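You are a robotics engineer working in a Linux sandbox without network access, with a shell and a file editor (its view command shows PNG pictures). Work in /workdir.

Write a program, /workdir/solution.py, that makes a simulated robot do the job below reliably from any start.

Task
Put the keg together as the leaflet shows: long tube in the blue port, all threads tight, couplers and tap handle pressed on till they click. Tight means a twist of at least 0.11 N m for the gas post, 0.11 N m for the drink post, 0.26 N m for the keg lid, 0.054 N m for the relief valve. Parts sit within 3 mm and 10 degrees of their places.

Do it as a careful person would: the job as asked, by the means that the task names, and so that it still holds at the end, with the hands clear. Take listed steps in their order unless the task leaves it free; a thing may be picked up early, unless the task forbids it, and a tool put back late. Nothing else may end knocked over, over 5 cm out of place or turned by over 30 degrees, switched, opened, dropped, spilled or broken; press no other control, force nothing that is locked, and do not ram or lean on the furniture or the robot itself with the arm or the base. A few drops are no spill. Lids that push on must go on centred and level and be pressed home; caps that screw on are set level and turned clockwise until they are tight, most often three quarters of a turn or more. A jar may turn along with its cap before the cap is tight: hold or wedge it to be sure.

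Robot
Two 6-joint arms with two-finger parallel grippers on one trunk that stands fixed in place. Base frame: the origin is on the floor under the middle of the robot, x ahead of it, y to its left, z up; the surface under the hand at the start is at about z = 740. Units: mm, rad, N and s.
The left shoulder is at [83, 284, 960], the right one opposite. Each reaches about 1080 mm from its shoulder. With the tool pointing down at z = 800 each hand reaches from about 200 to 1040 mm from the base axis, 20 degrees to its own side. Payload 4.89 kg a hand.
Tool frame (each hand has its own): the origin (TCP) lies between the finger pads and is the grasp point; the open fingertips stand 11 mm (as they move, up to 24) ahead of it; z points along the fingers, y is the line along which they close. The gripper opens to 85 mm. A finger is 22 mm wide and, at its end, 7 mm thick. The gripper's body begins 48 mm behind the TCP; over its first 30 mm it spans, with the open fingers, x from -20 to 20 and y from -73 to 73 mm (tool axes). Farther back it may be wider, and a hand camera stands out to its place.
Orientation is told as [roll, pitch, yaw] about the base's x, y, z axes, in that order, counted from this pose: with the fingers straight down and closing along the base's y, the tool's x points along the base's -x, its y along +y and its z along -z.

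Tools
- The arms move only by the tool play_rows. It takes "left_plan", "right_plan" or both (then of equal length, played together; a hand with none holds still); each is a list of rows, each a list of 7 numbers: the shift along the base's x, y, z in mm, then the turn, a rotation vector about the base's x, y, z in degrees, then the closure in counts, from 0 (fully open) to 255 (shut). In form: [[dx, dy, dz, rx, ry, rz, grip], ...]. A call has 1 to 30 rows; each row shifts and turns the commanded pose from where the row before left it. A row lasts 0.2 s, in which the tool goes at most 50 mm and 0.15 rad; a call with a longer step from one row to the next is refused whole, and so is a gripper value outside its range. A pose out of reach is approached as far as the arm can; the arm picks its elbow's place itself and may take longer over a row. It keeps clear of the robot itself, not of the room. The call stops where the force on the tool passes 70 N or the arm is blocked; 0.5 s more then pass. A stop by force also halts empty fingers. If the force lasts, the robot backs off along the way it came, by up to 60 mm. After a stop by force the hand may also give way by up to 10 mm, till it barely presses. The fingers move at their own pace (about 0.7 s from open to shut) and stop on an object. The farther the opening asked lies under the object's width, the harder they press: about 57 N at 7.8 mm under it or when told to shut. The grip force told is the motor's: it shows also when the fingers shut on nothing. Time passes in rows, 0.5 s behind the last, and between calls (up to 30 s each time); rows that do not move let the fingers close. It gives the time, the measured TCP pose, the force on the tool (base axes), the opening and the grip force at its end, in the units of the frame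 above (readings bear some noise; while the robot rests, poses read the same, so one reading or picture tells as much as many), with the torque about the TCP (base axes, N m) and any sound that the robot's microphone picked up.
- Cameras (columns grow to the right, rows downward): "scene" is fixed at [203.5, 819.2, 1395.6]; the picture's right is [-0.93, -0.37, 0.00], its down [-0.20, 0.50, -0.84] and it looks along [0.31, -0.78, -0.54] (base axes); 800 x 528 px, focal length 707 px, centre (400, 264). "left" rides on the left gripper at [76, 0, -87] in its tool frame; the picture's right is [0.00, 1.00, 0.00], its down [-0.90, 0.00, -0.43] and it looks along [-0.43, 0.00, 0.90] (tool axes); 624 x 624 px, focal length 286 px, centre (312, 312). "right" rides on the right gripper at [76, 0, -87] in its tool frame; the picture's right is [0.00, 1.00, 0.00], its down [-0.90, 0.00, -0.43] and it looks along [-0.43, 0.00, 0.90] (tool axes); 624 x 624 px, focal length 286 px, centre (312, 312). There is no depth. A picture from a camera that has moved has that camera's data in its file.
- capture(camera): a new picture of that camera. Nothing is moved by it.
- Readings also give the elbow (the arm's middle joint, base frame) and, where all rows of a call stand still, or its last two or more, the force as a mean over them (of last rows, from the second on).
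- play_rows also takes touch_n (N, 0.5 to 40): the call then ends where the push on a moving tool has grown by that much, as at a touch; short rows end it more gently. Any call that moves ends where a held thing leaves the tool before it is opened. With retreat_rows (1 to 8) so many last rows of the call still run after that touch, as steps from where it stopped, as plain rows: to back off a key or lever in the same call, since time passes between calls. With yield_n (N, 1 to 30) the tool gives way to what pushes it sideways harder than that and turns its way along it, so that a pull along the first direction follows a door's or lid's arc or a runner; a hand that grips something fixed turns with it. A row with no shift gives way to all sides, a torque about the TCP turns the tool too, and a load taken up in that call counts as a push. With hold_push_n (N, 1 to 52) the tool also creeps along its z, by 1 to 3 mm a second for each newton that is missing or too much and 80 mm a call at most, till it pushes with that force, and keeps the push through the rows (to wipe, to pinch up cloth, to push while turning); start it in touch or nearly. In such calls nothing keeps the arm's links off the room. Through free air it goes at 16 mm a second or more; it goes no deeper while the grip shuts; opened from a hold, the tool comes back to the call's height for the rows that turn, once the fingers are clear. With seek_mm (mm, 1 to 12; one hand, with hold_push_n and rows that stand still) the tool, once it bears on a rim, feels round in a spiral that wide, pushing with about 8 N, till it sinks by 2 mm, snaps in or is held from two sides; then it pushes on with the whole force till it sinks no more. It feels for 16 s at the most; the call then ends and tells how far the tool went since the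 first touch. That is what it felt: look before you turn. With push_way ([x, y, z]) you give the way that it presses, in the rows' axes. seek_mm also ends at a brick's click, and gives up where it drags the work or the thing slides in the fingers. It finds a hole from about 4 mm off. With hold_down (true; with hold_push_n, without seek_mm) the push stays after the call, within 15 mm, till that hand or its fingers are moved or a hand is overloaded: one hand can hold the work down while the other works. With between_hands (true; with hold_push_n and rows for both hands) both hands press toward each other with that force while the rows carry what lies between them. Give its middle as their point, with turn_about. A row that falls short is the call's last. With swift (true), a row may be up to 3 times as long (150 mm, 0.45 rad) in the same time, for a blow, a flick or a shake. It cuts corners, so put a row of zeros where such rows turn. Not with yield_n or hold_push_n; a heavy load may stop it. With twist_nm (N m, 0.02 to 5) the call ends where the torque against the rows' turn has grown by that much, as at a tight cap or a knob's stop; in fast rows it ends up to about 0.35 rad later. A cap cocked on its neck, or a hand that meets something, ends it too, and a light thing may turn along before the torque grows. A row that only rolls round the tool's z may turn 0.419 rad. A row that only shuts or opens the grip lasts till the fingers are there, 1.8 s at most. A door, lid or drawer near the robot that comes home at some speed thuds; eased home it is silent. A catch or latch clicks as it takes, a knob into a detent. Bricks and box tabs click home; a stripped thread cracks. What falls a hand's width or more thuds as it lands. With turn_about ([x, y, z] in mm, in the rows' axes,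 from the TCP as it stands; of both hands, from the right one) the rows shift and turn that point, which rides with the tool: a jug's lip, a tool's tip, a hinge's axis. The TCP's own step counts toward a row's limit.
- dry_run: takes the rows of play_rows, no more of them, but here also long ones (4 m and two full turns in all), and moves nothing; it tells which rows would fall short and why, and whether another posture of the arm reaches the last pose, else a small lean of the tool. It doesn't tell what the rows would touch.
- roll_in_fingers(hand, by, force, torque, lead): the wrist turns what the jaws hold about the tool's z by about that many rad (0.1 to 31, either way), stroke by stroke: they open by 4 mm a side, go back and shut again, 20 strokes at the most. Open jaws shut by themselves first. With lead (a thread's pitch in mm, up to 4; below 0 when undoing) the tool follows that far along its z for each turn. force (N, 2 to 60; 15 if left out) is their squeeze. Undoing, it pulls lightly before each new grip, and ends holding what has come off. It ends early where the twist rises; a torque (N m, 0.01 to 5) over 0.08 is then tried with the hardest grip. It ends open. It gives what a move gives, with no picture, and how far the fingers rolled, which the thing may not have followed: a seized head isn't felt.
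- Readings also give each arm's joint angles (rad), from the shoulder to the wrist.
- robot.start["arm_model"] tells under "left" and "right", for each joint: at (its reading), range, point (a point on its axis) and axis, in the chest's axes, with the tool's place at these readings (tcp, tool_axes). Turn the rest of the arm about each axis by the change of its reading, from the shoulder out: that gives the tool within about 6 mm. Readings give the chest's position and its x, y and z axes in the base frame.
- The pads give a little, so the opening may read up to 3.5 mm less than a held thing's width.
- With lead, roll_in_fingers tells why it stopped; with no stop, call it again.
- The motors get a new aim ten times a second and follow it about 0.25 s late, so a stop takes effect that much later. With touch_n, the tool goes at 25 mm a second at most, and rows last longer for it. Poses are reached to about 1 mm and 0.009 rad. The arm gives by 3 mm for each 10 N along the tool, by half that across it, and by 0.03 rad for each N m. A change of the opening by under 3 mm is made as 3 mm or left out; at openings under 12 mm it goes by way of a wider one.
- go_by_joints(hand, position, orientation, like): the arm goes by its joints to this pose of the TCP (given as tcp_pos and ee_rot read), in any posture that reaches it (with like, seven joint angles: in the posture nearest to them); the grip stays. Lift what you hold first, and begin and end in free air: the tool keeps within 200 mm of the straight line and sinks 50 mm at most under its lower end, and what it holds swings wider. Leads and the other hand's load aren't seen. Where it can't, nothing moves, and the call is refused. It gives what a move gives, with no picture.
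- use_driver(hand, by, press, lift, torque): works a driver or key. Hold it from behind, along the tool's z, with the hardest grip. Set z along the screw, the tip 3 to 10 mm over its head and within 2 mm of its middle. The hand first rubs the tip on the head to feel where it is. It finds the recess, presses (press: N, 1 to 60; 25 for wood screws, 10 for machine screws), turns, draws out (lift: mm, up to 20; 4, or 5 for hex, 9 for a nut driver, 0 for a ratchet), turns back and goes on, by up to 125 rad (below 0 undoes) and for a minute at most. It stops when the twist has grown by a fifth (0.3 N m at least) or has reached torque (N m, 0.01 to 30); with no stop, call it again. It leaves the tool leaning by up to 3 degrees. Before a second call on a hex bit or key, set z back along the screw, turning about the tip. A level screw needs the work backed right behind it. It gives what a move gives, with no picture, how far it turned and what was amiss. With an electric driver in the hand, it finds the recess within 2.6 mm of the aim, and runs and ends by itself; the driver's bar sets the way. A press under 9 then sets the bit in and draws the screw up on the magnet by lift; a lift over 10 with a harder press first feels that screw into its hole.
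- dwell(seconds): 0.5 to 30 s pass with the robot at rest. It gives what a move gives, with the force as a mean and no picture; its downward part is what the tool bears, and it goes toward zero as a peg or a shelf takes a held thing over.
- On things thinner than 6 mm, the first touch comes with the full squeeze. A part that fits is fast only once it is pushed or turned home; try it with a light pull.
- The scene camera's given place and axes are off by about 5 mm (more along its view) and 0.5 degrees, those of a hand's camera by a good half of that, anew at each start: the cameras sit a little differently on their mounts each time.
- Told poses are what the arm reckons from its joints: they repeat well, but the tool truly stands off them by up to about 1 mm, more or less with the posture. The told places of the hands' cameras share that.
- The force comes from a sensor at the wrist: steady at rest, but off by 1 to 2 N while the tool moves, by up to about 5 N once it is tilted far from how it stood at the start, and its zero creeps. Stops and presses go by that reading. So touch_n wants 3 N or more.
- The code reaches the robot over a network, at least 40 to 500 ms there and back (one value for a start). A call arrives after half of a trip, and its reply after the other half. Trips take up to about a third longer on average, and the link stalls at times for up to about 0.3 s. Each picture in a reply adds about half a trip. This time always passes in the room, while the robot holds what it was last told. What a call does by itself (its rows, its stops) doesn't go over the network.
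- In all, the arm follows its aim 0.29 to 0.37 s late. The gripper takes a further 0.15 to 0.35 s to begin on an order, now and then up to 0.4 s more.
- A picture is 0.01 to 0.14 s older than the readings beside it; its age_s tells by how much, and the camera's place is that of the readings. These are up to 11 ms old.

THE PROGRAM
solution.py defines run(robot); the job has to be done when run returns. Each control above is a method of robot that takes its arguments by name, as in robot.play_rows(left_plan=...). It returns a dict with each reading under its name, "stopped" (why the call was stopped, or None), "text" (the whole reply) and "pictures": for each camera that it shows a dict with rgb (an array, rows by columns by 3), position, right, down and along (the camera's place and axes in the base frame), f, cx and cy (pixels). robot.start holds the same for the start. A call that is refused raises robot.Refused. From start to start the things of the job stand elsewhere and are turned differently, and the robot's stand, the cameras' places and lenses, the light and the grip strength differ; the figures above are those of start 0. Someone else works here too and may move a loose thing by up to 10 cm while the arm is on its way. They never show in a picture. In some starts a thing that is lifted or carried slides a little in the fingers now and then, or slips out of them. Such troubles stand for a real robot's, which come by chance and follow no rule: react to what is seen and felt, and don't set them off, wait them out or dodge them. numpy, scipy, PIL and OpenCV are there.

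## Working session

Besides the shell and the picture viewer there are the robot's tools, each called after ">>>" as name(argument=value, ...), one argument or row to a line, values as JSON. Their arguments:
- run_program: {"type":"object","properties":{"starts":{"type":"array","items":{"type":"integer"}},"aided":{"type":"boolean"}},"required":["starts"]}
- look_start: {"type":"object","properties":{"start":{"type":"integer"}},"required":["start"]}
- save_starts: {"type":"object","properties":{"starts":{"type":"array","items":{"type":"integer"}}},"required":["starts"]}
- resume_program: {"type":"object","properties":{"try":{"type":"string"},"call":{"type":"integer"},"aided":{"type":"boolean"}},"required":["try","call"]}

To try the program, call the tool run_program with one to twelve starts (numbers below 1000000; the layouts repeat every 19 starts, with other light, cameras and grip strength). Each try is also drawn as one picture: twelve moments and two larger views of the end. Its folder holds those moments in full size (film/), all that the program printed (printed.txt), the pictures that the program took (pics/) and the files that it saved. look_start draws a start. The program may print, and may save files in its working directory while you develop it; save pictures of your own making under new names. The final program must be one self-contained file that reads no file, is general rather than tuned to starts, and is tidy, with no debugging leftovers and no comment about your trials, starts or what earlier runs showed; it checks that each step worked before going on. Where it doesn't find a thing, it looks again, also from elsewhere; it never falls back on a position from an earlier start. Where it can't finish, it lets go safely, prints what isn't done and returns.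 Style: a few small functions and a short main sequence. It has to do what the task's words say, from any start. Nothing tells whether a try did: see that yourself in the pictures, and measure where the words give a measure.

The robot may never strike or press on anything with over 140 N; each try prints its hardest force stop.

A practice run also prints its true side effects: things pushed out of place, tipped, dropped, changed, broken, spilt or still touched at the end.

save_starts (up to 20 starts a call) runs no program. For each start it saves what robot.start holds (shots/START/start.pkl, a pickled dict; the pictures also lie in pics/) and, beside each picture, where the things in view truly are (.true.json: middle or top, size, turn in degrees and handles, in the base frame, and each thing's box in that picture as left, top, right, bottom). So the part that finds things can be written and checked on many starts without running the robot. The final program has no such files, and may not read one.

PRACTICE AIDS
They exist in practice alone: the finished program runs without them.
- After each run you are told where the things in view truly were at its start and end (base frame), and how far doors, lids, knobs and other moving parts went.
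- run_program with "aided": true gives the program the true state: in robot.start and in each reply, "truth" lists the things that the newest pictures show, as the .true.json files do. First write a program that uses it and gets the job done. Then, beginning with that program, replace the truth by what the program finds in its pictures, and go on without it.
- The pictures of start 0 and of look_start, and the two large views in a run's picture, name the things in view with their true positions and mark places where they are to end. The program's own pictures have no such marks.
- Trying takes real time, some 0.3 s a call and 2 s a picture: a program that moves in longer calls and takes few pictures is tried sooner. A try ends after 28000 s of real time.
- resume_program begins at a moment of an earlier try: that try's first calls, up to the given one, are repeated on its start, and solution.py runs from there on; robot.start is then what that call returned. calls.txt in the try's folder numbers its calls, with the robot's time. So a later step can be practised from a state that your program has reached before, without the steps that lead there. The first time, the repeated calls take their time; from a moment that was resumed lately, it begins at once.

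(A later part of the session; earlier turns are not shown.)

```bash
cd /workdir; cat src/a_geom.py src/b_fit.py
```

```text
"""Assemble the tapped keg with two arms.  Lengths are in mm, forces in N, poses are 4 x 4 matrices."""
import copy
import itertools

import cv2
import numpy as np
from scipy import ndimage
from scipy.spatial.transform import Rotation

TABLE = 740.0
X, Y, Z = np.eye(3)
inv = np.linalg.inv
norm = np.linalg.norm


# ---------------------------------------------------------------- poses

def shift(x=0.0, y=0.0, z=0.0):
    pose = np.eye(4)
    pose[:3, 3] = x, y, z
    return pose


def twist(move):
    """The pose that a shift and a rotation vector (six numbers) lead to."""
    pose = shift(*move[:3])
    pose[:3, :3] = cv2.Rodrigues(np.array(move[3:], float))[0]
    return pose


def turn(axis, degrees):
    return twist([0, 0, 0, *(np.radians(degrees) * axis)])


def rotvec(pose):
    return Rotation.from_matrix(pose[:3, :3]).as_rotvec()


def step_between(start, end):
    """The shift and the rotation vector, in the base's axes, that lead from one pose to another."""
    return np.r_[end[:3, 3] - start[:3, 3], rotvec(end @ inv(start))]


def stepped(pose, step):
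    moved = twist([0, 0, 0, *step[3:]]) @ pose
    moved[:3, 3] = pose[:3, 3] + step[:3]
    return moved


def apply(pose, points):
    return np.asarray(points) @ pose[:3, :3].T + pose[:3, 3]


def about(point, rotation):
    return shift(*point) @ rotation @ shift(*-np.asarray(point))


def raised(pose, height):
    return shift(z=height) @ pose


def heading(vector):
    return np.degrees(np.arctan2(vector[1], vector[0]))


def grid(*axes):
    return np.stack(np.meshgrid(*axes, indexing="ij"), -1).reshape(-1, len(axes)).astype(float)


def tool_down(place, yaw=0.0):
    return shift(*place) @ turn(Z, yaw) @ turn(Y, 180)


# ---------------------------------------------------------------- shapes and how they are fitted to pictures

class Lathe:
    """A turned solid, given by its outline as (radius, height) corners, counter-clockwise."""
    CELL = 0.2

    def __init__(self, outline, pose=np.eye(4), lines=()):
        self.outline, self.pose, self.drawn = np.array(outline, float), pose, True
        self.circles = [c for c in [*outline, *lines] if c[0] > 0]
        self.low = self.outline[:, 1].min() - 1
        cells = np.round((self.outline - [0, self.low]) / self.CELL).astype(np.int32)
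        solid = cv2.fillPoly(np.zeros(cells.max(0)[::-1] + 3, np.uint8), [cells], 1)
        self.core = cv2.erode(solid, np.ones((3, 3))).astype(bool)

    def contains(self, points):
        p = apply(inv(self.pose), points)
        row = np.clip((p[..., 2] - self.low) / self.CELL + 0.5, 0, self.core.shape[0] - 1)
        column = np.minimum(np.hypot(p[..., 0], p[..., 1]) / self.CELL + 0.5, self.core.shape[1] - 1)
        return self.core[row.astype(int), column.astype(int)]

    def edges(self, eye, gap):
        """Points and tangents of the rims, and of the flanks' outlines as seen from the eye."""
        eye = apply(inv(self.pose), eye)
        points, tangents = [], []
        for r, h in self.circles:
            a = np.linspace(0, 2 * np.pi, int(np.clip(2 * np.pi * r / gap, 12, 90)), endpoint=False)
            points.append(np.c_[r * np.cos(a), r * np.sin(a), h + 0 * a])
            tangents.append(np.c_[-np.sin(a), np.cos(a), 0 * a])
        for (r0, h0), (r1, h1) in zip(self.outline, self.outline[1:]):
            if h1 - h0 < 2:
                continue
            cosine = (r0 + (r1 - r0) / (h1 - h0) * (eye[2] - h0)) / max(np.hypot(*eye[:2]), 1e-6)
            count = int(np.clip((h1 - h0) / gap, 2, 40))
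            for side in (-1, 1) if abs(cosine) < 1 else ():
                a = np.arctan2(eye[1], eye[0]) + side * np.arccos(cosine)
                foot, head = (np.array([r * np.cos(a), r * np.sin(a), h]) for r, h in ((r0, h0), (r1, h1)))
                points.append(foot + np.outer((np.arange(count) + 0.5) / count, head - foot))
                tangents.append(np.tile((head - foot) / norm(head - foot), (count, 1)))
        return apply(self.pose, np.vstack(points)), np.vstack(tangents) @ self.pose[:3, :3].T


def placed(shape, pose, drawn=True):
    """A shape (a list of solids) moved to a pose.  One that is not drawn has no edges and only hides others."""
    solids = [copy.copy(solid) for solid in shape]
    for solid in solids:
        solid.pose, solid.drawn = pose @ solid.pose, drawn
    return solids


def skin(shape, pose):
    """Points all over a shape's outside."""
    eyes = apply(inv(pose), [500 * X, 500 * Y, 500 * Z + 1])
    return apply(pose, np.vstack([solid.edges(eye, 2)[0] for solid in shape for eye in eyes]))


SIGHT = np.r_[0.6:8:0.8, 9:30:2, 32:110:5]


def visible_edges(shape, eye, gap):
    points, tangents = (np.vstack(a) for a in zip(*(solid.edges(eye, gap) for solid in shape if solid.drawn)))
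    rays = (eye - points) / norm(eye - points, axis=1, keepdims=True)
    path = points[:, None] + SIGHT[:, None] * rays[:, None]
    seen = ~np.any([solid.contains(path).any(1) for solid in shape], 0)
    return points[seen], tangents[seen]


class View:
    """One picture of a hand camera.  `camera` is the pose that the robot tells for it."""

    def __init__(self, picture):
        self.rgb = picture["rgb"]
        self.image = cv2.GaussianBlur(self.rgb.astype(np.float32), (0, 0), 0.7)
        self.focal, self.centre = picture["f"], np.array([picture["cx"], picture["cy"]]) - 0.5
        self.camera = shift(*picture["position"])
        axes = np.array([picture["right"], picture["down"], picture["along"]]).T
        self.camera[:3, :3] = Rotation.from_matrix(axes).as_matrix()
        self.usable = np.pad(np.ones(np.subtract(self.rgb.shape[:2], 6), np.uint8), 3)

    def pixels(self, points):
        """Where points given in the camera's frame fall in the picture."""
        return self.centre + self.focal * points[..., :2] / np.maximum(points[..., 2:], 1.0)

    def ignore(self, points):
        """Leave out the pixels that a body with these corners (in the base frame) covers."""
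        outline = cv2.convexHull(np.int32(np.round(self.pixels(apply(inv(self.camera), points)))))
        cv2.fillConvexPoly(self.usable, outline, 0)


def sample(image, pixels):
    flat = pixels.reshape(-1, pixels.shape[-2], 2).astype(np.float32)
    values = cv2.remap(image, flat, None, cv2.INTER_LINEAR)
    return values.reshape(pixels.shape[:-1] + image.shape[2:])


def match_edges(view, shape, pose, span):
    """Pair the edges of a shape (posed in the camera's frame) with the picture's edges within `span` pixels."""
    points, tangents = visible_edges(shape, inv(pose)[:3, 3], 2.5 * norm(pose[:3, 3]) / view.focal)
    at = view.pixels(apply(pose, points))
    along = view.pixels(apply(pose, points + 0.1 * tangents)) - at
    along /= norm(along, axis=1, keepdims=True) + 1e-9
    across = along[:, ::-1] * [1, -1]
    steps = np.arange(-span - 1, span + 1.01, 0.5)
    comb = at[:, None, None] + steps[:, None, None] * across[:, None, None] + [[-1], [0], [1]] * along[:, None, None]
    colours = sample(view.image, comb.reshape(len(at), -1, 2)).reshape(len(at), -1, 3, 3).mean(2)
    slope = norm(colours[:, 2:] - colours[:, :-2], axis=2)
    level = colours[:, 2:-2].mean(2) + 25
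    before, here, after = slope[:, :-2], slope[:, 1:-1], slope[:, 2:]
    strength = np.where((here >= before) & (here > after), here / (here + 0.12 * level), 0)
    offsets = steps[2:-2] + 0.25 * (before - after) / np.minimum(before - 2 * here + after, -1e-6)
    merit = strength * np.exp(-(steps[2:-2] / span) ** 2)
    best = np.arange(len(at)), merit.argmax(1)
    offset = np.clip(offsets[best], -span, span)
    keep = sample(view.usable, at[None])[0] > 0
    return points[keep], across[keep], (at + offset[:, None] * across)[keep], strength[best][keep], offset[keep]


def fit(shape, views, place, spread, spans=(6, 4, 3, 2, 1.5), start=None):
    """Find the numbers x for which place(x, view), the shape's pose in each camera's frame, suits the pictures.

    `spread` tells how far each number is expected to lie from zero.  Gives x and the share of edges that agree.
    """
    spread = np.array(spread, float)
    x = np.zeros(len(spread)) if start is None else np.array(start, float)
    for span in spans:
        matches = [match_edges(view, shape, place(x, view), span) for view in views]
        strength = np.concatenate([m[3] for m in matches])

        def misses(x):
            return np.concatenate([((view.pixels(apply(place(x, view), m[0])) - m[2]) * m[1]).sum(1)
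                                   for view, m in zip(views, matches)])

        miss = misses(x)
        slopes = np.array([(misses(x + step) - miss) / 1e-3 for step in np.diag(spread * 1e-3)]).T
        step = np.zeros(len(x))
        for _ in range(4):
            weight = strength ** 2 / (1 + ((miss + slopes @ step) / (0.3 * span)) ** 2)
            step = -np.linalg.solve(slopes.T * weight @ slopes + np.eye(len(x)), slopes.T @ (weight * miss) + x / spread)
        x = x + step * spread
    agree = strength * np.exp(-0.5 * ((miss + slopes @ step) / 0.7) ** 2)
    return x, agree.sum() / (len(agree) + 5)
```

```bash
cd /workdir; cat src/c_parts.py src/d_arm.py
```

```text
# ---------------------------------------------------------------- the keg and its parts (z runs up each part from its foot)

def rod(start, end, radius):
    """A round bar between two points of a part's x-z plane."""
    (x0, z0), (x1, z1) = start, end
    length, lean = np.hypot(x1 - x0, z1 - z0), np.degrees(np.arctan2(x1 - x0, z1 - z0))
    return Lathe([(0, 0), (radius, 0), (radius, length), (0, length)], shift(x0, 0, z0) @ turn(Y, lean))


def tube(length):
    head = length - 10
    return [Lathe([(0, 0), (4, 0), (4, head), (7, head), (7, length), (5.3, length), (5.3, head + 2), (0, head + 2)])]


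KEG_TOP, PORT_TOP, NECK_TOP, KEG_RADIUS = 125.0, 141.5, 147.0, 88.5
BLUE, RED = 62.1, -62.1                      # the ports' places along the keg's x
KEG = [Lathe([(0, 0), (87, 0), (87, 121), (83.5, KEG_TOP), (23.9, KEG_TOP), (23.9, NECK_TOP), (19.9, NECK_TOP - 1),
              (19.9, 0.5), (0, 0.5)])]
KEG += [Lathe([(5.4, 100), (7.9, 100), (7.9, PORT_TOP), (5.4, PORT_TOP)], shift(x), [(18, KEG_TOP)]) for x in (BLUE, RED)]
POPPET = [Lathe([(0, 0), (4.3, 0), (4.3, 22.5), (2.5, 22.5), (2.5, 27), (0, 27)], lines=[(4.3, 18.5)])]
POST = [Lathe([(9, 0), (12.4, 0), (12.4, 13), (10.2, 13), (10.2, 26.5), (8, 26.5), (8, 42), (4.5, 42), (4.5, 25), (9, 25)],
              lines=[(8, 34.5)])]
GASKET = [Lathe([(15.7, 0), (19.3, 0), (19.3, 7), (24, 7), (24, 10), (15.7, 10)])]
LID = [Lathe([(25, 0), (28.5, 0), (28.3, 22), (4.8, 22), (4.8, 30), (0, 30), (0, 17), (25, 17)])]
VALVE = [Lathe([(5.8, 0), (10, 0), (10, 20), (2.6, 20), (2.6, 25), (0, 25), (0, 11), (5.8, 11)])]
COUPLER = [(9, 0), (15.4, 0), (15.4, 16), (12.8, 16), (12.8, 42), (10.5, 44)]
GAS_COUPLER = [Lathe(COUPLER + [(0, 44), (0, 18), (9, 18)]), rod((10, 33), (30.5, 33), 3.4)]
TAP_COUPLER = [Lathe(COUPLER + [(3, 44), (3, 55), (0, 55), (0, 18), (9, 18)]),
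               rod((10, 30), (37, 30), 4.3), rod((40.5, 27), (47, 12.5), 4.2)]
HANDLE = [Lathe([(4, 0), (8.5, 0), (8.5, 13), (7.4, 21), (11, 49), (8, 52), (0, 52), (0, 12), (4, 12)])]



def lying(height, droop=0, roll=0):
    """The pose of a part on its side; `height` is that of the middle of its foot."""
    return shift(z=height) @ turn(Y, 90 + droop) @ turn(Z, roll)


class Kind:
    """What is known about a part beforehand.

    tint: its redness, blueness and brightness against the mat.  mark: the place on its axis whose level shows it best.
    rests: how it stands or lies.  top: where the fingertips reach when it is held from above, and its width there.
    foot: how far up the fingers reach when it is held from the side, and its width there.  wall: for a ring, the
    radius at which it is pinched.
    """

    def __init__(self, name, shape, tint, mark, rests, top, foot, wall=0):
        self.name, self.shape, self.tint, self.mark, self.rests = name, shape, np.array(tint), mark, rests
        self.top, self.foot, self.wall = top, foot, wall
        self.length = shape[0].outline[:, 1].max()
        self.round = len(shape) == 1


STEEL, UPRIGHT = (0.12, -0.12, 0.1), np.eye(4)
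LONG_TUBE = Kind("long tube", tube(139), STEEL, 139, [shift(z=4)], (131, 14), (85, 8))
SHORT_TUBE = Kind("short tube", tube(57), STEEL, 57, [UPRIGHT], (49, 14), (38, 8))
SPRUNG_POPPET = Kind("poppet", POPPET, (0.16, -0.24, 0.2), 22.5, [UPRIGHT], (13, 8.6), (10.5, 8.6))
DRINK_POST = Kind("drink post", POST, (-0.2, 0.22, -0.1), 13, [lying(11.5, 3)], (15, 21), (12, 27))
GAS_POST = Kind("gas post", POST, (0.76, -0.21, -0.2), 13, [lying(11.5, 3)], (15, 21), (12, 27))
NECK_GASKET = Kind("gasket", GASKET, (0.52, -0.63, 0.05), 10, [UPRIGHT], (5.5, 12), (0, 0), wall=17.6)
KEG_LID = Kind("lid", LID, (0.12, -0.11, 0.45), 22, [UPRIGHT], (10, 57), (9, 57))
RELIEF_VALVE = Kind("relief valve", VALVE, (0.27, -0.87, 0), 10, [lying(10)], (10.5, 20), (8, 20))
GREY_COUPLER = Kind("gas coupler", GAS_COUPLER, (0.14, -0.14, 0.05), 22,
                    [lying(16.4, 4, -68), lying(16.4, 4, 68)], (20, 26), (15, 30))
BLACK_COUPLER = Kind("tap coupler", TAP_COUPLER, (0.14, -0.14, -0.6), 22,
                     [lying(16.4, 4, -72), lying(16.4, 4, 72)], (20, 26), (15, 30))
TAP_HANDLE = Kind("tap handle", HANDLE, (0.37, -0.35, -0.3), 26, [lying(8.6, -3)], (30, 22), (16, 17.5))


class Step:
    """A part's place on the keg.  The heights are those of its foot: on meeting the keg, at rest on it, and home."""

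    def __init__(self, kind, x, meets, rests, home=None, thread=None, spin=0):
        self.kind, self.x, self.meets, self.rests, self.home = kind, x, meets, rests, home or rests
        self.thread, self.spin = thread, spin                # a thread's pitch, and the twist (N m) that is tight

    def pose(self, height):
        return shift(self.x, 0, height) @ turn(Z, self.spin)


STEPS = [Step(LONG_TUBE, BLUE, 142, 12.8), Step(SHORT_TUBE, RED, 142, 94.8),
         Step(SPRUNG_POPPET, BLUE, 152, 143), Step(SPRUNG_POPPET, RED, 152, 143),
         Step(DRINK_POST, BLUE, 170, 133, 129, thread=(1.5, 0.11)), Step(GAS_POST, RED, 170, 133, 129, thread=(1.5, 0.11)),
         Step(NECK_GASKET, 0, 147, 140), Step(KEG_LID, 0, 150, 143, 134, thread=(3, 0.26)),
         Step(RELIEF_VALVE, 0, 164, 160, 155.5, thread=(1.5, 0.054)),
         Step(GREY_COUPLER, RED, 171, 157.7, 155.7, spin=90), Step(BLACK_COUPLER, BLUE, 171, 157.7, 155.7, spin=-90),
         Step(TAP_HANDLE, BLUE, 211, 201.7, 200)]
# ---------------------------------------------------------------- one arm

CRUISE = 1055.0                                              # the hands cross the table at this height
PLAY = np.array([0.5, 0.5, 0.5, 0.0045, 0.0045, 0.0045])     # how closely they follow their aim


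class Trouble(Exception):
    """Something did not go as planned."""


def reach_of_tips(opening):
    """How far the fingertips stand ahead of the TCP."""
    return 10.6 + 55 * (np.cos(np.arcsin(opening / 114.3 - 0.091)) - 0.757)


class Arm:
    JOINTS = [0, 1, 3, 4, 5, 6]

    def __init__(self, robot, name):
        self.robot, self.name = robot, name
        self.side = 1 if name == "left" else -1
        model, chest = robot.start["arm_model"][name], robot.start["chest position"]
        self.rest, self.limits, self.pivots, self.axes = (
            np.array(model[key], float)[self.JOINTS] for key in ("at", "range", "point", "axis"))
        self.pivots += chest
        self.axes /= norm(self.axes, axis=1, keepdims=True)
        self.tool = shift(*np.add(model["tcp"], chest))
        self.tool[:3, :3] = Rotation.from_matrix(np.transpose(model["tool_axes"])).as_matrix()
        self.mount = np.eye(4)           # how the camera sits off its told place
        self.aim, self.counts = None, 0
        self.read(robot.start)

    def read(self, reply):
        """Take in a reply.  The aim is the pose last commanded, which the tool follows only to within a small step."""
        self.reply = reply
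        self.pose = shift(*reply[self.name + "_tcp_pos"])
        self.pose[:3, :3] = Rotation.from_euler("xyz", reply[self.name + "_ee_rot"]).as_matrix() * [-1, 1, -1]
        self.force = np.array(reply[self.name + "_wrist_force"], float)
        self.width = reply[self.name + "_gripper_width"]
        self.joints = np.array(reply[self.name + "_joint angles"], float)[self.JOINTS]
        lag = np.zeros(6) if self.aim is None or reply.get("stopped") else step_between(self.pose, self.aim)
        self.aim = stepped(self.pose, np.clip(lag, -PLAY, PLAY))
        return reply

    def forward(self, joints):
        """The tool's pose, and each joint's pivot and axis, at these angles."""
        pose, pivots, axes = np.eye(4), [], []
        for pivot, axis, angle in zip(self.pivots, self.axes, joints - self.rest):
            pivots.append(apply(pose, pivot))
            axes.append(pose[:3, :3] @ axis)
            pose = pose @ shift(*pivot) @ twist([0, 0, 0, *(angle * axis)]) @ shift(*-pivot)
        return pose @ self.tool, np.array(pivots), np.array(axes)

    def solve(self, target):
        """Joint angles for a pose in the arm's usual posture, or None."""
        joints = self.rest.copy()
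        for _ in range(40):
            pose, pivots, axes = self.forward(joints)
            miss = step_between(pose, target) / [300, 300, 300, 1, 1, 1]
            if norm(miss) < 1e-3:
                joints[5] = (joints[5] + np.pi) % (2 * np.pi) - np.pi
                inside = np.all((joints > self.limits[:, 0] + 0.05) & (joints < self.limits[:, 1] - 0.05))
                return joints if inside else None
            slopes = np.c_[np.cross(axes, pose[:3, 3] - pivots) / 300, axes].T
            change = slopes.T @ np.linalg.solve(slopes @ slopes.T + 1e-3 * np.eye(6), miss)
            joints += change * min(1, 0.6 / np.abs(change).max())
        return None

    def rows_to(self, target, pace, count=1):
        """Rows that take the TCP along a straight line while the wrist turns the way its joints allow."""
        whole = step_between(self.aim, target)
        count = int(np.ceil(max(count, norm(whole[:3]) / pace, norm(whole[3:]) / 0.13)))
        turns = [whole[3:] / count] * count
        if norm(whole[3:]) > 0.3:
            goal = self.solve(target)
            if goal is None:
                raise Trouble(f"the {self.name} arm cannot reach its goal")
            count = max(count, int(np.ceil(np.abs(goal - self.joints)[3:].sum() / 0.13)))
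            between = [self.forward(joints)[0] for joints in np.linspace(self.joints, goal, count + 1)[1:-1]]
            turns = [step_between(a, b)[3:] for a, b in zip([self.aim, *between], [*between, target])]
            if max(map(norm, turns)) > 0.145:
                return self.rows_to(target, pace, count + 3)
        return [[*whole[:3] / count, *np.degrees(angles), self.counts] for angles in turns]

    def play(self, rows, **options):
        """Play rows; tells why they were stopped, if they were."""
        for first in range(0, len(rows), 30):
            plan = [[float(value) for value in row] for row in rows[first:first + 30]]
            for row in plan:
                self.aim = stepped(self.aim, [*row[:3], *np.radians(row[3:6])])
            if self.read(self.robot.play_rows(**{self.name + "_plan": plan}, **options))["stopped"]:
                return self.reply["stopped"]
        return None

    def move(self, target, pace=40):
        """Go to a pose through free air."""
        for _ in range(3):
            if np.all(np.abs(step_between(self.pose, target)) < 1.2 * PLAY):
                return
            stop = self.play(self.rows_to(target, pace))
            if stop:
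                raise Trouble(f"the {self.name} arm was stopped: {stop}")
        if norm(self.pose[:3, 3] - target[:3, 3]) > 3:
            raise Trouble(f"the {self.name} arm fell short of its goal")

    def feel(self, target, newtons, pace=5):
        """Go towards a pose until something is touched; tells whether it was."""
        return self.play(self.rows_to(target, pace), touch_n=newtons) is not None

    def jaws(self, opening):
        self.counts = int(np.clip(round(255 * (1 - opening / 85)), 0, 255))
        self.play([[0, 0, 0, 0, 0, 0, self.counts]])

    def look(self):
        view = View(self.robot.capture(camera=self.name)["pictures"][self.name])
        view.camera = view.camera @ self.mount
        for box in gripper_boxes(self.width)[:-2]:
            view.ignore(apply(self.pose, grid(*box)))
        return view

    def travel(self, target, height=CRUISE):
        """Go up, across and down to a pose."""
        height = max(height, target[2, 3])
        if self.pose[2, 3] < height - 5:
            self.move(raised(self.pose, height - self.pose[2, 3]))
        self.move(raised(target, height - target[2, 3]))
        self.move(target)

    def park(self):
        self.travel(tool_down([420, 560 * self.side, CRUISE]))


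def gripper_boxes(opening):
    """The gripper and its camera as boxes in the tool's frame: ranges along x, y and z."""
    tip, pad = reach_of_tips(opening), opening / 2
    boxes = []
    for side in (-1, 1):
        boxes += [((-11.5, 11.5), (side * (pad - 0.5), side * (pad + 8)), (tip - 38, tip)),
                  ((-14, 14), (side * pad, side * (pad + 28)), (tip - 58, tip - 36)),
                  ((-20, 20), (side * min(pad, 8), side * (pad / 3 + 59)), (-90, -48)),
                  ((-20, 20), (side * (pad - 2), side * (pad + 14)), (-55, tip - 44))]
    return boxes + [((-38, 38), (-45, 45), (-150, -58)), ((-45, 45), (-45, 45), (-250, -150)),
                    ((40, 100), (-30, 30), (-130, -78))]
```

```bash
cd /workdir; cat src/e_find.py src/f_bench.py
```

```text
# ---------------------------------------------------------------- finding things in the pictures

CORNER, SIZE = np.array([140.0, -620.0]), (760, 1060)     # the plan of the table, one pixel to the millimetre
WIDE, NARROW = (10, 8, 6, 4, 3, 2, 1.5, 1.5), (4, 3, 2, 1.5, 1.5)


def plan(view, image, level):
    """An image of a view, laid out on the level plane at this height: rows run along x, columns along y."""
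    lens = np.array([[view.focal, 0, view.centre[0]], [0, view.focal, view.centre[1]], [0, 0, 1]])
    warp = lens @ (inv(view.camera) @ shift(*CORNER, level))[:3, [1, 0, 3]]
    return cv2.warpPerspective(image, warp, SIZE[::-1], flags=cv2.INTER_LINEAR | cv2.WARP_INVERSE_MAP)


def cells(points):
    """The rows and columns of the plan that lie under points."""
    return tuple(np.clip(np.round(np.asarray(points)[..., :2] - CORNER).astype(int), 0, np.subtract(SIZE, 1)).T)


def near(points, distance):
    """The part of the plan within a distance of some points."""
    free = np.ones(SIZE, np.uint8)
    free[cells(points)] = 0
    return cv2.distanceTransform(free, cv2.DIST_L2, 5) <= distance


def study(view):
    """Give a view its tints (redness, blueness and brightness against the mat, which is the bluest large thing in
    sight) and a weight for each pixel that favours the ones which look straight down."""
    colour = np.log(view.image + 8) @ np.float32([[1, 0, 1 / 3], [-1, -1, 1 / 3], [0, 1, 1 / 3]])
    spots = view.pixels(apply(inv(view.camera), grid(np.arange(220, 800, 8), np.arange(-500, 300, 8), [TABLE])))[None]
    seen = sample(colour, spots)[sample(view.usable, spots) > 0]
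    blue = seen @ [-1, 1, 0]
    view.tints = colour - np.median(seen[blue >= np.percentile(blue, 70)], 0)
    rows, columns = np.indices(view.usable.shape)
    rays = np.dstack([columns - view.centre[0], rows - view.centre[1], 0 * rows + view.focal]) @ view.camera[:3, :3].T
    view.steep = np.float32(np.exp(-5 * (rays[..., 0] ** 2 + rays[..., 1] ** 2) / np.minimum(rays[..., 2], -1) ** 2))
    return view


def likeness(tint, wanted):
    """From 1 where a tint is as wanted to 0 where it is far from that."""
    red, blue = wanted[:2] / (wanted[:2] @ wanted[:2])
    scales = np.array([[red, blue, 0], [blue, -red, 0], [0, 0, 1]]) / [0.45, 0.3, 0.4]
    misses = (tint - np.float32(wanted)) @ np.float32(scales)
    return np.exp(-0.5 * np.einsum("...i,...i", misses, misses))


def mosaic(views, level):
    """What the views agree on at one height: the edges' directions (as doubled angles), and the tints."""
    total, weights = np.zeros(SIZE + (5,), np.float32), np.full(SIZE + (1,), 0.02, np.float32)
    for view in views:
        image, weight = plan(view, np.log(view.image + 25), level), plan(view, view.steep * view.usable, level)[..., None]
        gx, gy = (cv2.Sobel(image, cv2.CV_32F, dx, 1 - dx, scale=1 / 8) for dx in (0, 1))
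        xx, xy, yy = (np.einsum("ijk,ijk->ij", a, b) for a, b in ((gx, gx), (gx, gy), (gy, gy)))
        edges = np.dstack([xx - yy, 2 * xy]) / (xx + yy + 0.03 ** 2)[..., None]
        total += weight * np.dstack([edges, plan(view, view.tints, level)])
        weights += weight
    return np.split(total / weights, [2], axis=2)


def stencil(shape, pose, level):
    """Three kernels for a shape seen from above: its edges near one height as `mosaic` gives them, and its body."""
    points, tangents = visible_edges(shape, apply(inv(pose), [0, 0, 600]), 0.7)
    points, tangents = apply(pose, points), tangents @ pose[:3, :3].T
    weight = np.exp(-((points[:, 2] - level) / 8) ** 2) * norm(tangents[:, :2], axis=1)
    angle = 2 * np.arctan2(tangents[:, 0], -tangents[:, 1])
    half = int(np.abs(points[:, :2]).max()) + 11
    across = np.arange(-half, half + 1)
    edges = np.zeros((len(across), len(across), 2), np.float32)
    np.add.at(edges, tuple(np.round(points[:, :2] + half).astype(int).T),
              weight[:, None] * np.c_[np.cos(angle), np.sin(angle)] / weight.sum())
    room = apply(inv(pose), grid(across, across, level + np.arange(-6, 16, 1.5)))
    body = np.any([solid.contains(room) for solid in shape], 0).reshape(len(across), len(across), -1).any(2)
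    gap = ndimage.distance_transform_edt(~body)
    around = (gap > 4) & (gap < 10)
    return cv2.split(np.dstack([cv2.GaussianBlur(edges, (0, 0), 0.8), body / body.sum() - around / around.sum()]))


def guesses(kind, views, rests, region):
    """The poses in a region of the plan that suit a part's outline and tint, the likeliest first."""
    window = ndimage.find_objects(np.uint8(ndimage.maximum_filter(region, 161)))[0]
    corner, found = CORNER + [side.start for side in window], []
    for rest in rests:
        mark = apply(rest, [0, 0, kind.mark])
        rest = shift(*-mark[:2]) @ rest
        edges, tint = (layer[window] for layer in mosaic(views, TABLE + mark[2]))
        layers = [*cv2.split(edges), likeness(tint, kind.tint)]
        best = best_yaw = np.zeros(edges.shape[:2])
        for yaw in [0] if kind.round and abs(rest[2, 2]) > 0.99 else range(0, 360, 12):
            cosine, sine, contrast = (cv2.filter2D(layer, -1, kernel) for layer, kernel
                                      in zip(layers, stencil(kind.shape, turn(Z, yaw) @ rest, mark[2])))
            score = (cosine + sine) * np.sqrt(np.maximum(contrast, 0) + 0.04)
            best, best_yaw = np.maximum(best, score), np.where(score > best, yaw, best_yaw)
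        for at in map(tuple, np.argwhere((best == ndimage.maximum_filter(best, 25)) & (best > 0.02) & region[window])):
            found.append((best[at], shift(*corner + at, TABLE) @ turn(Z, best_yaw[at]) @ rest))
    return sorted(found, key=lambda guess: -guess[0])


def refine(shape, pose, views, spread, spans=NARROW):
    """Fit a pose to the views.  `spread`: how far it may be off along, and in rad about, the base's axes."""
    x, agreement = fit(shape, views, lambda x, view: inv(view.camera) @ stepped(pose, x), spread, spans)
    return stepped(pose, x), agreement


def refine_on_table(kind, pose, views):
    spin = 0.003 if kind.round and abs(pose[2, 2]) > 0.99 else 0.15
    return refine(kind.shape, pose, views, [2, 2, 0.3, 0.003, 0.003, spin])


def locate(kind, views, rests, region):
    """The poses at which a part may be, each with its merit, the best first."""
    found = []
    for score, pose in guesses(kind, views, rests, region)[:6]:
        mark = apply(pose, [[[0, 0, kind.mark]]])
        seeing = sorted(views, key=lambda view: -sample(view.steep * view.usable, view.pixels(apply(inv(view.camera), mark))).sum())
        pose, agreement = refine_on_table(kind, pose, seeing[:4])
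        found.append((score * agreement, pose))
    return sorted(found, key=lambda guess: -guess[0])


def find_keg(views):
    """The keg's rough pose: its place from the rims on its top, its turn from the blue and the red disc."""
    edges, tint = mosaic(views, TABLE + KEG_TOP)
    x, y = np.indices((181, 181)) - 90
    angle, radius = np.arctan2(y, x), np.hypot(x, y)
    rims = np.exp(-((radius - 85) / 3) ** 2) + np.exp(-((radius - 22) / 3) ** 2)
    score = sum(cv2.filter2D(edges[..., i], -1, rims * wave(2 * angle)) for i, wave in enumerate((np.cos, np.sin)))
    centre = CORNER + np.unravel_index(np.argmax(score), SIZE)
    blue, spots = tint @ [-1, 1, 0], grid(*[range(-28, 29)] * 2, [0])
    disc, around = norm(spots, axis=1) < 18, norm(spots, axis=1) > 20

    def suits(pose):
        ports = [blue[cells(apply(pose, spots + [x, 0, 0]))] for x in (BLUE, RED)]
        return np.diff([port[around].mean() - port[disc].mean() for port in ports])[0]

    return max((shift(*centre, TABLE) @ turn(Z, yaw) for yaw in range(0, 360, 2)), key=suits)


def bare_mat(view):
    red, blue, bright = cv2.split(cv2.blur(view.tints, (3, 3)))
    mask = (abs(red - blue) < 0.15) & (abs(red + blue) < 0.09) & (bright > -1.3) & (view.image.max(2) < 240)
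    labels, _ = ndimage.label(ndimage.binary_opening(mask & (view.usable > 0), iterations=2))
    return np.uint8((labels > 0) & (np.bincount(labels.ravel())[labels] > 1500))


def carve(views):
    """The mat's extent on the plan, and how high things may stand on each spot.

    Wherever a view shows bare mat, the air on the way to it is free.  Near and to the left of the mat all is low.
    """
    mats = [bare_mat(view) for view in views]
    heights = np.full(SIZE, 280, np.float32)
    for level in [*range(272, 60, -8), *range(60, -1, -4)]:
        heights[np.any([plan(view, mat, TABLE + level) for view, mat in zip(views, mats)], 0)] = level
    labels, _ = ndimage.label(ndimage.binary_opening(heights == 0, iterations=4))
    largest = np.uint8(labels == np.argmax(np.bincount(labels.ravel())[1:]) + 1)
    mat = cv2.fillConvexPoly(np.zeros(SIZE, np.uint8), cv2.convexHull(cv2.findNonZero(largest)), 1)
    inside = np.maximum.accumulate(np.maximum.accumulate(cv2.erode(mat, np.ones((9, 9))))[:, ::-1], axis=1)[:, ::-1]
    beyond = np.clip(2 * ndimage.distance_transform_edt(inside == 0) - 50, 0, 60)
    return mat > 0, TABLE + np.where(inside, heights, beyond)
# ---------------------------------------------------------------- the table, and where the hands have room

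class Bench:
    """The two arms and what is known about the table."""

    def __init__(self, robot):
        self.arms = [Arm(robot, "left"), Arm(robot, "right")]
        self.built = list(KEG)           # the solids of the keg as far as it is put together
        self.loose = []                  # (kind, pose) of the parts on the table
        self.mat = self.ground = None

    def other(self, arm):
        return self.arms[arm is self.arms[0]]

    def survey(self, steps):
        """Look the whole table over: the keg, the parts for these steps, and all that is in the way."""
        views = {arm: sweep(arm) for arm in self.arms}
        keg = find_keg(sum(views.values(), []))
        for arm in self.arms:
            self.calibrate(arm, keg, views[arm])
        views = sum(views.values(), [])
        for view in views:
            view.ignore(skin(KEG[:1], self.arms[0].keg))
        self.mat, self.ground = carve(views)
        self.ground[near(self.arms[0].keg[:3, 3], KEG_RADIUS + 8)] = TABLE
        self.loose = []
        kinds = [step.kind for step in steps]
        for kind in dict.fromkeys(kinds):
            for merit, pose in locate(kind, views, kind.rests, self.mat)[:kinds.count(kind)]:
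                self.loose.append((kind, pose))
                if kind is not LONG_TUBE:
                    self.ground[near(skin(kind.shape, pose), 14)] = TABLE

    def calibrate(self, arm, keg, far_views):
        """Find the keg and the camera's true seat on the gripper together, from views all round the keg."""
        top, views = skin(self.built, keg)[:, 2].max(), []
        for yaw, height in ((0, 115), (0, 50), (90, 50), (-90, 50), (-165, 50)):
            arm.travel(tool_down([*keg[:2, 3], top + height], arm.side * yaw), 0 if views else CRUISE)
            views.append(arm.look())
        arm.park()

        def place(x, view):
            return inv(view.camera @ twist(x[:6])) @ keg @ twist([x[6], x[7], 0, 0, 0, x[8]])

        spread = [3, 3, 3, 0.006, 0.006, 0.006, 5, 5, 0.05]
        x, agreement = fit(self.built, views, place, spread, WIDE)
        if agreement < 0.25:
            raise Trouble("the keg is not where it was seen")
        arm.mount, arm.keg = arm.mount @ twist(x[:6]), keg @ twist([x[6], x[7], 0, 0, 0, x[8]])
        for view in far_views:
            view.camera = view.camera @ twist(x[:6])

    def heights(self, but=None):
        """How high things stand on the plan, leaving out the loose part at one pose."""
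        heights = self.ground.copy()
        heights[near(self.arms[0].keg[:3, 3], KEG_RADIUS)] = TABLE + KEG_TOP
        things = [(kind.shape, pose) for kind, pose in self.loose if pose is not but]
        for shape, pose in things + [(self.built, self.arms[0].keg)]:
            points = skin(shape, pose)
            np.maximum.at(heights, cells(points), points[:, 2])
        return heights


def sweep(arm):
    """Views of the arm's side of the table from above; the farthest look back from over the leaflets."""
    views = []
    for y, xs in zip((90, 280) if arm.side > 0 else (-100, -290, -480), itertools.cycle((1, -1))):
        for x in (300, 460, 620, 790)[::xs]:
            arm.travel(tool_down([x, y, CRUISE], -150 * arm.side * (x > 700)))
            views.append(study(arm.look()))
    arm.park()
    return views


def spread_out(heights, margin):
    return cv2.dilate(np.float32(heights), cv2.getStructuringElement(cv2.MORPH_ELLIPSE, (2 * margin + 1,) * 2))


def gripper_points(opening):
    return np.vstack([grid(*(np.linspace(*ends, int(abs(ends[1] - ends[0]) / 7) + 2) for ends in box))
                      for box in gripper_boxes(opening)])


def is_clear(points, heights, gap=0.0):
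    return np.all(points[:, 2] - heights[cells(points)] > gap)


def arm_is_clear(arm, pose, heights):
    """Whether the arm reaches a pose with its forearm and wrist clear of all that stands on the table."""
    joints = arm.solve(pose)
    if joints is None:
        return False
    _, (_, _, elbow, forearm, wrist, _), axes = arm.forward(joints)
    ball = grid(*[np.linspace(-1, 1, 15)] * 2, [-0.2])
    ball = ball[norm(ball, axis=1) < 1]
    ball[:, 2] = -np.sqrt(1 - ball[:, 0] ** 2 - ball[:, 1] ** 2)
    links = [(elbow, forearm + 0.1 * (forearm - elbow)), (forearm, wrist + 20 * axes[3] * np.sign(axes[3] @ (wrist - forearm))),
             (wrist, apply(pose, [0, 0, -243]))]
    middles = np.vstack([np.linspace(*link, 12) for link in links])
    return is_clear((middles[:, None] + 52 * ball).reshape(-1, 3), heights)


def from_above(kind, yaw=0, lean=0):
    """The tool's pose, in the part's frame, that holds it by its top."""
    tips, width = kind.top
    return turn(Z, yaw) @ about([0, 0, tips + 3], turn(Y, lean)) @ tool_down([0, kind.wall, tips + reach_of_tips(width)])


def from_the_side(kind, pose, flip, lean, roll):
    """The tool's pose that holds a lying part by its foot, with the fingertips just above the table."""
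    edge, width = kind.foot
    middle, tip = apply(pose, [0, 0, edge - 11]), reach_of_tips(width)
    tool = tool_down(middle, heading(pose[:3, 2]) + flip) @ turn(X, roll) @ turn(Y, lean)
    corners = apply(tool, grid((-11.5, 11.5), (-width / 2 - 15, width / 2 + 15), [tip]))
    return tool @ shift(z=(TABLE + 1.5 - corners[:, 2].min()) / tool[2, 2])


def grasps(kind, pose):
    """The ways to take a part, each with its cost."""
    if pose[2, 2] > 0.9:
        for yaw, lean in itertools.product(range(-180, 180, 15), (0, -8, 8, -16, 16, -24, 24)):
            yield abs(yaw) / 30 + abs(lean), pose @ from_above(kind, yaw - heading(pose[:3, 0]), lean), kind.top[1]
    else:
        for flip, lean, roll in itertools.product((0, 180), (0, -7, 7, -14, 14, -22, 22), (0, -5, 5, -10, 10, -15, 15)):
            yield 3 * (flip > 0) + abs(lean) + 1.5 * abs(roll), from_the_side(kind, pose, flip, lean, roll), kind.foot[1]


def choose_grasp(bench, kind, pose, but, arms):
    """The arm and tool pose that take a part most simply with room to spare, and the part's width there."""
    heights = bench.heights(but)
    rooms = {margin: spread_out(heights, margin) for margin in (12, 7, 3)}
    options = [(cost + 2 * (12 - margin) + 6 * (arm.side * (pose[1, 3] - arm.keg[1, 3]) < 0), arm, margin, tool, width)
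               for cost, tool, width in grasps(kind, pose) for arm in arms for margin in rooms]
    body = gripper_points(options[0][4] + GAPE)
    for cost, arm, margin, tool, width in sorted(options, key=lambda option: option[0]):
        if (all(is_clear(apply(tool @ shift(z=-back), body), rooms[margin]) for back in (0, 30, 60))
                and arm_is_clear(arm, tool, rooms[3])):
            return arm, tool, width
    raise Trouble(f"there is no room for a hand at the {kind.name}")


GAPE = 12.0          # how much wider than a part the fingers open
```

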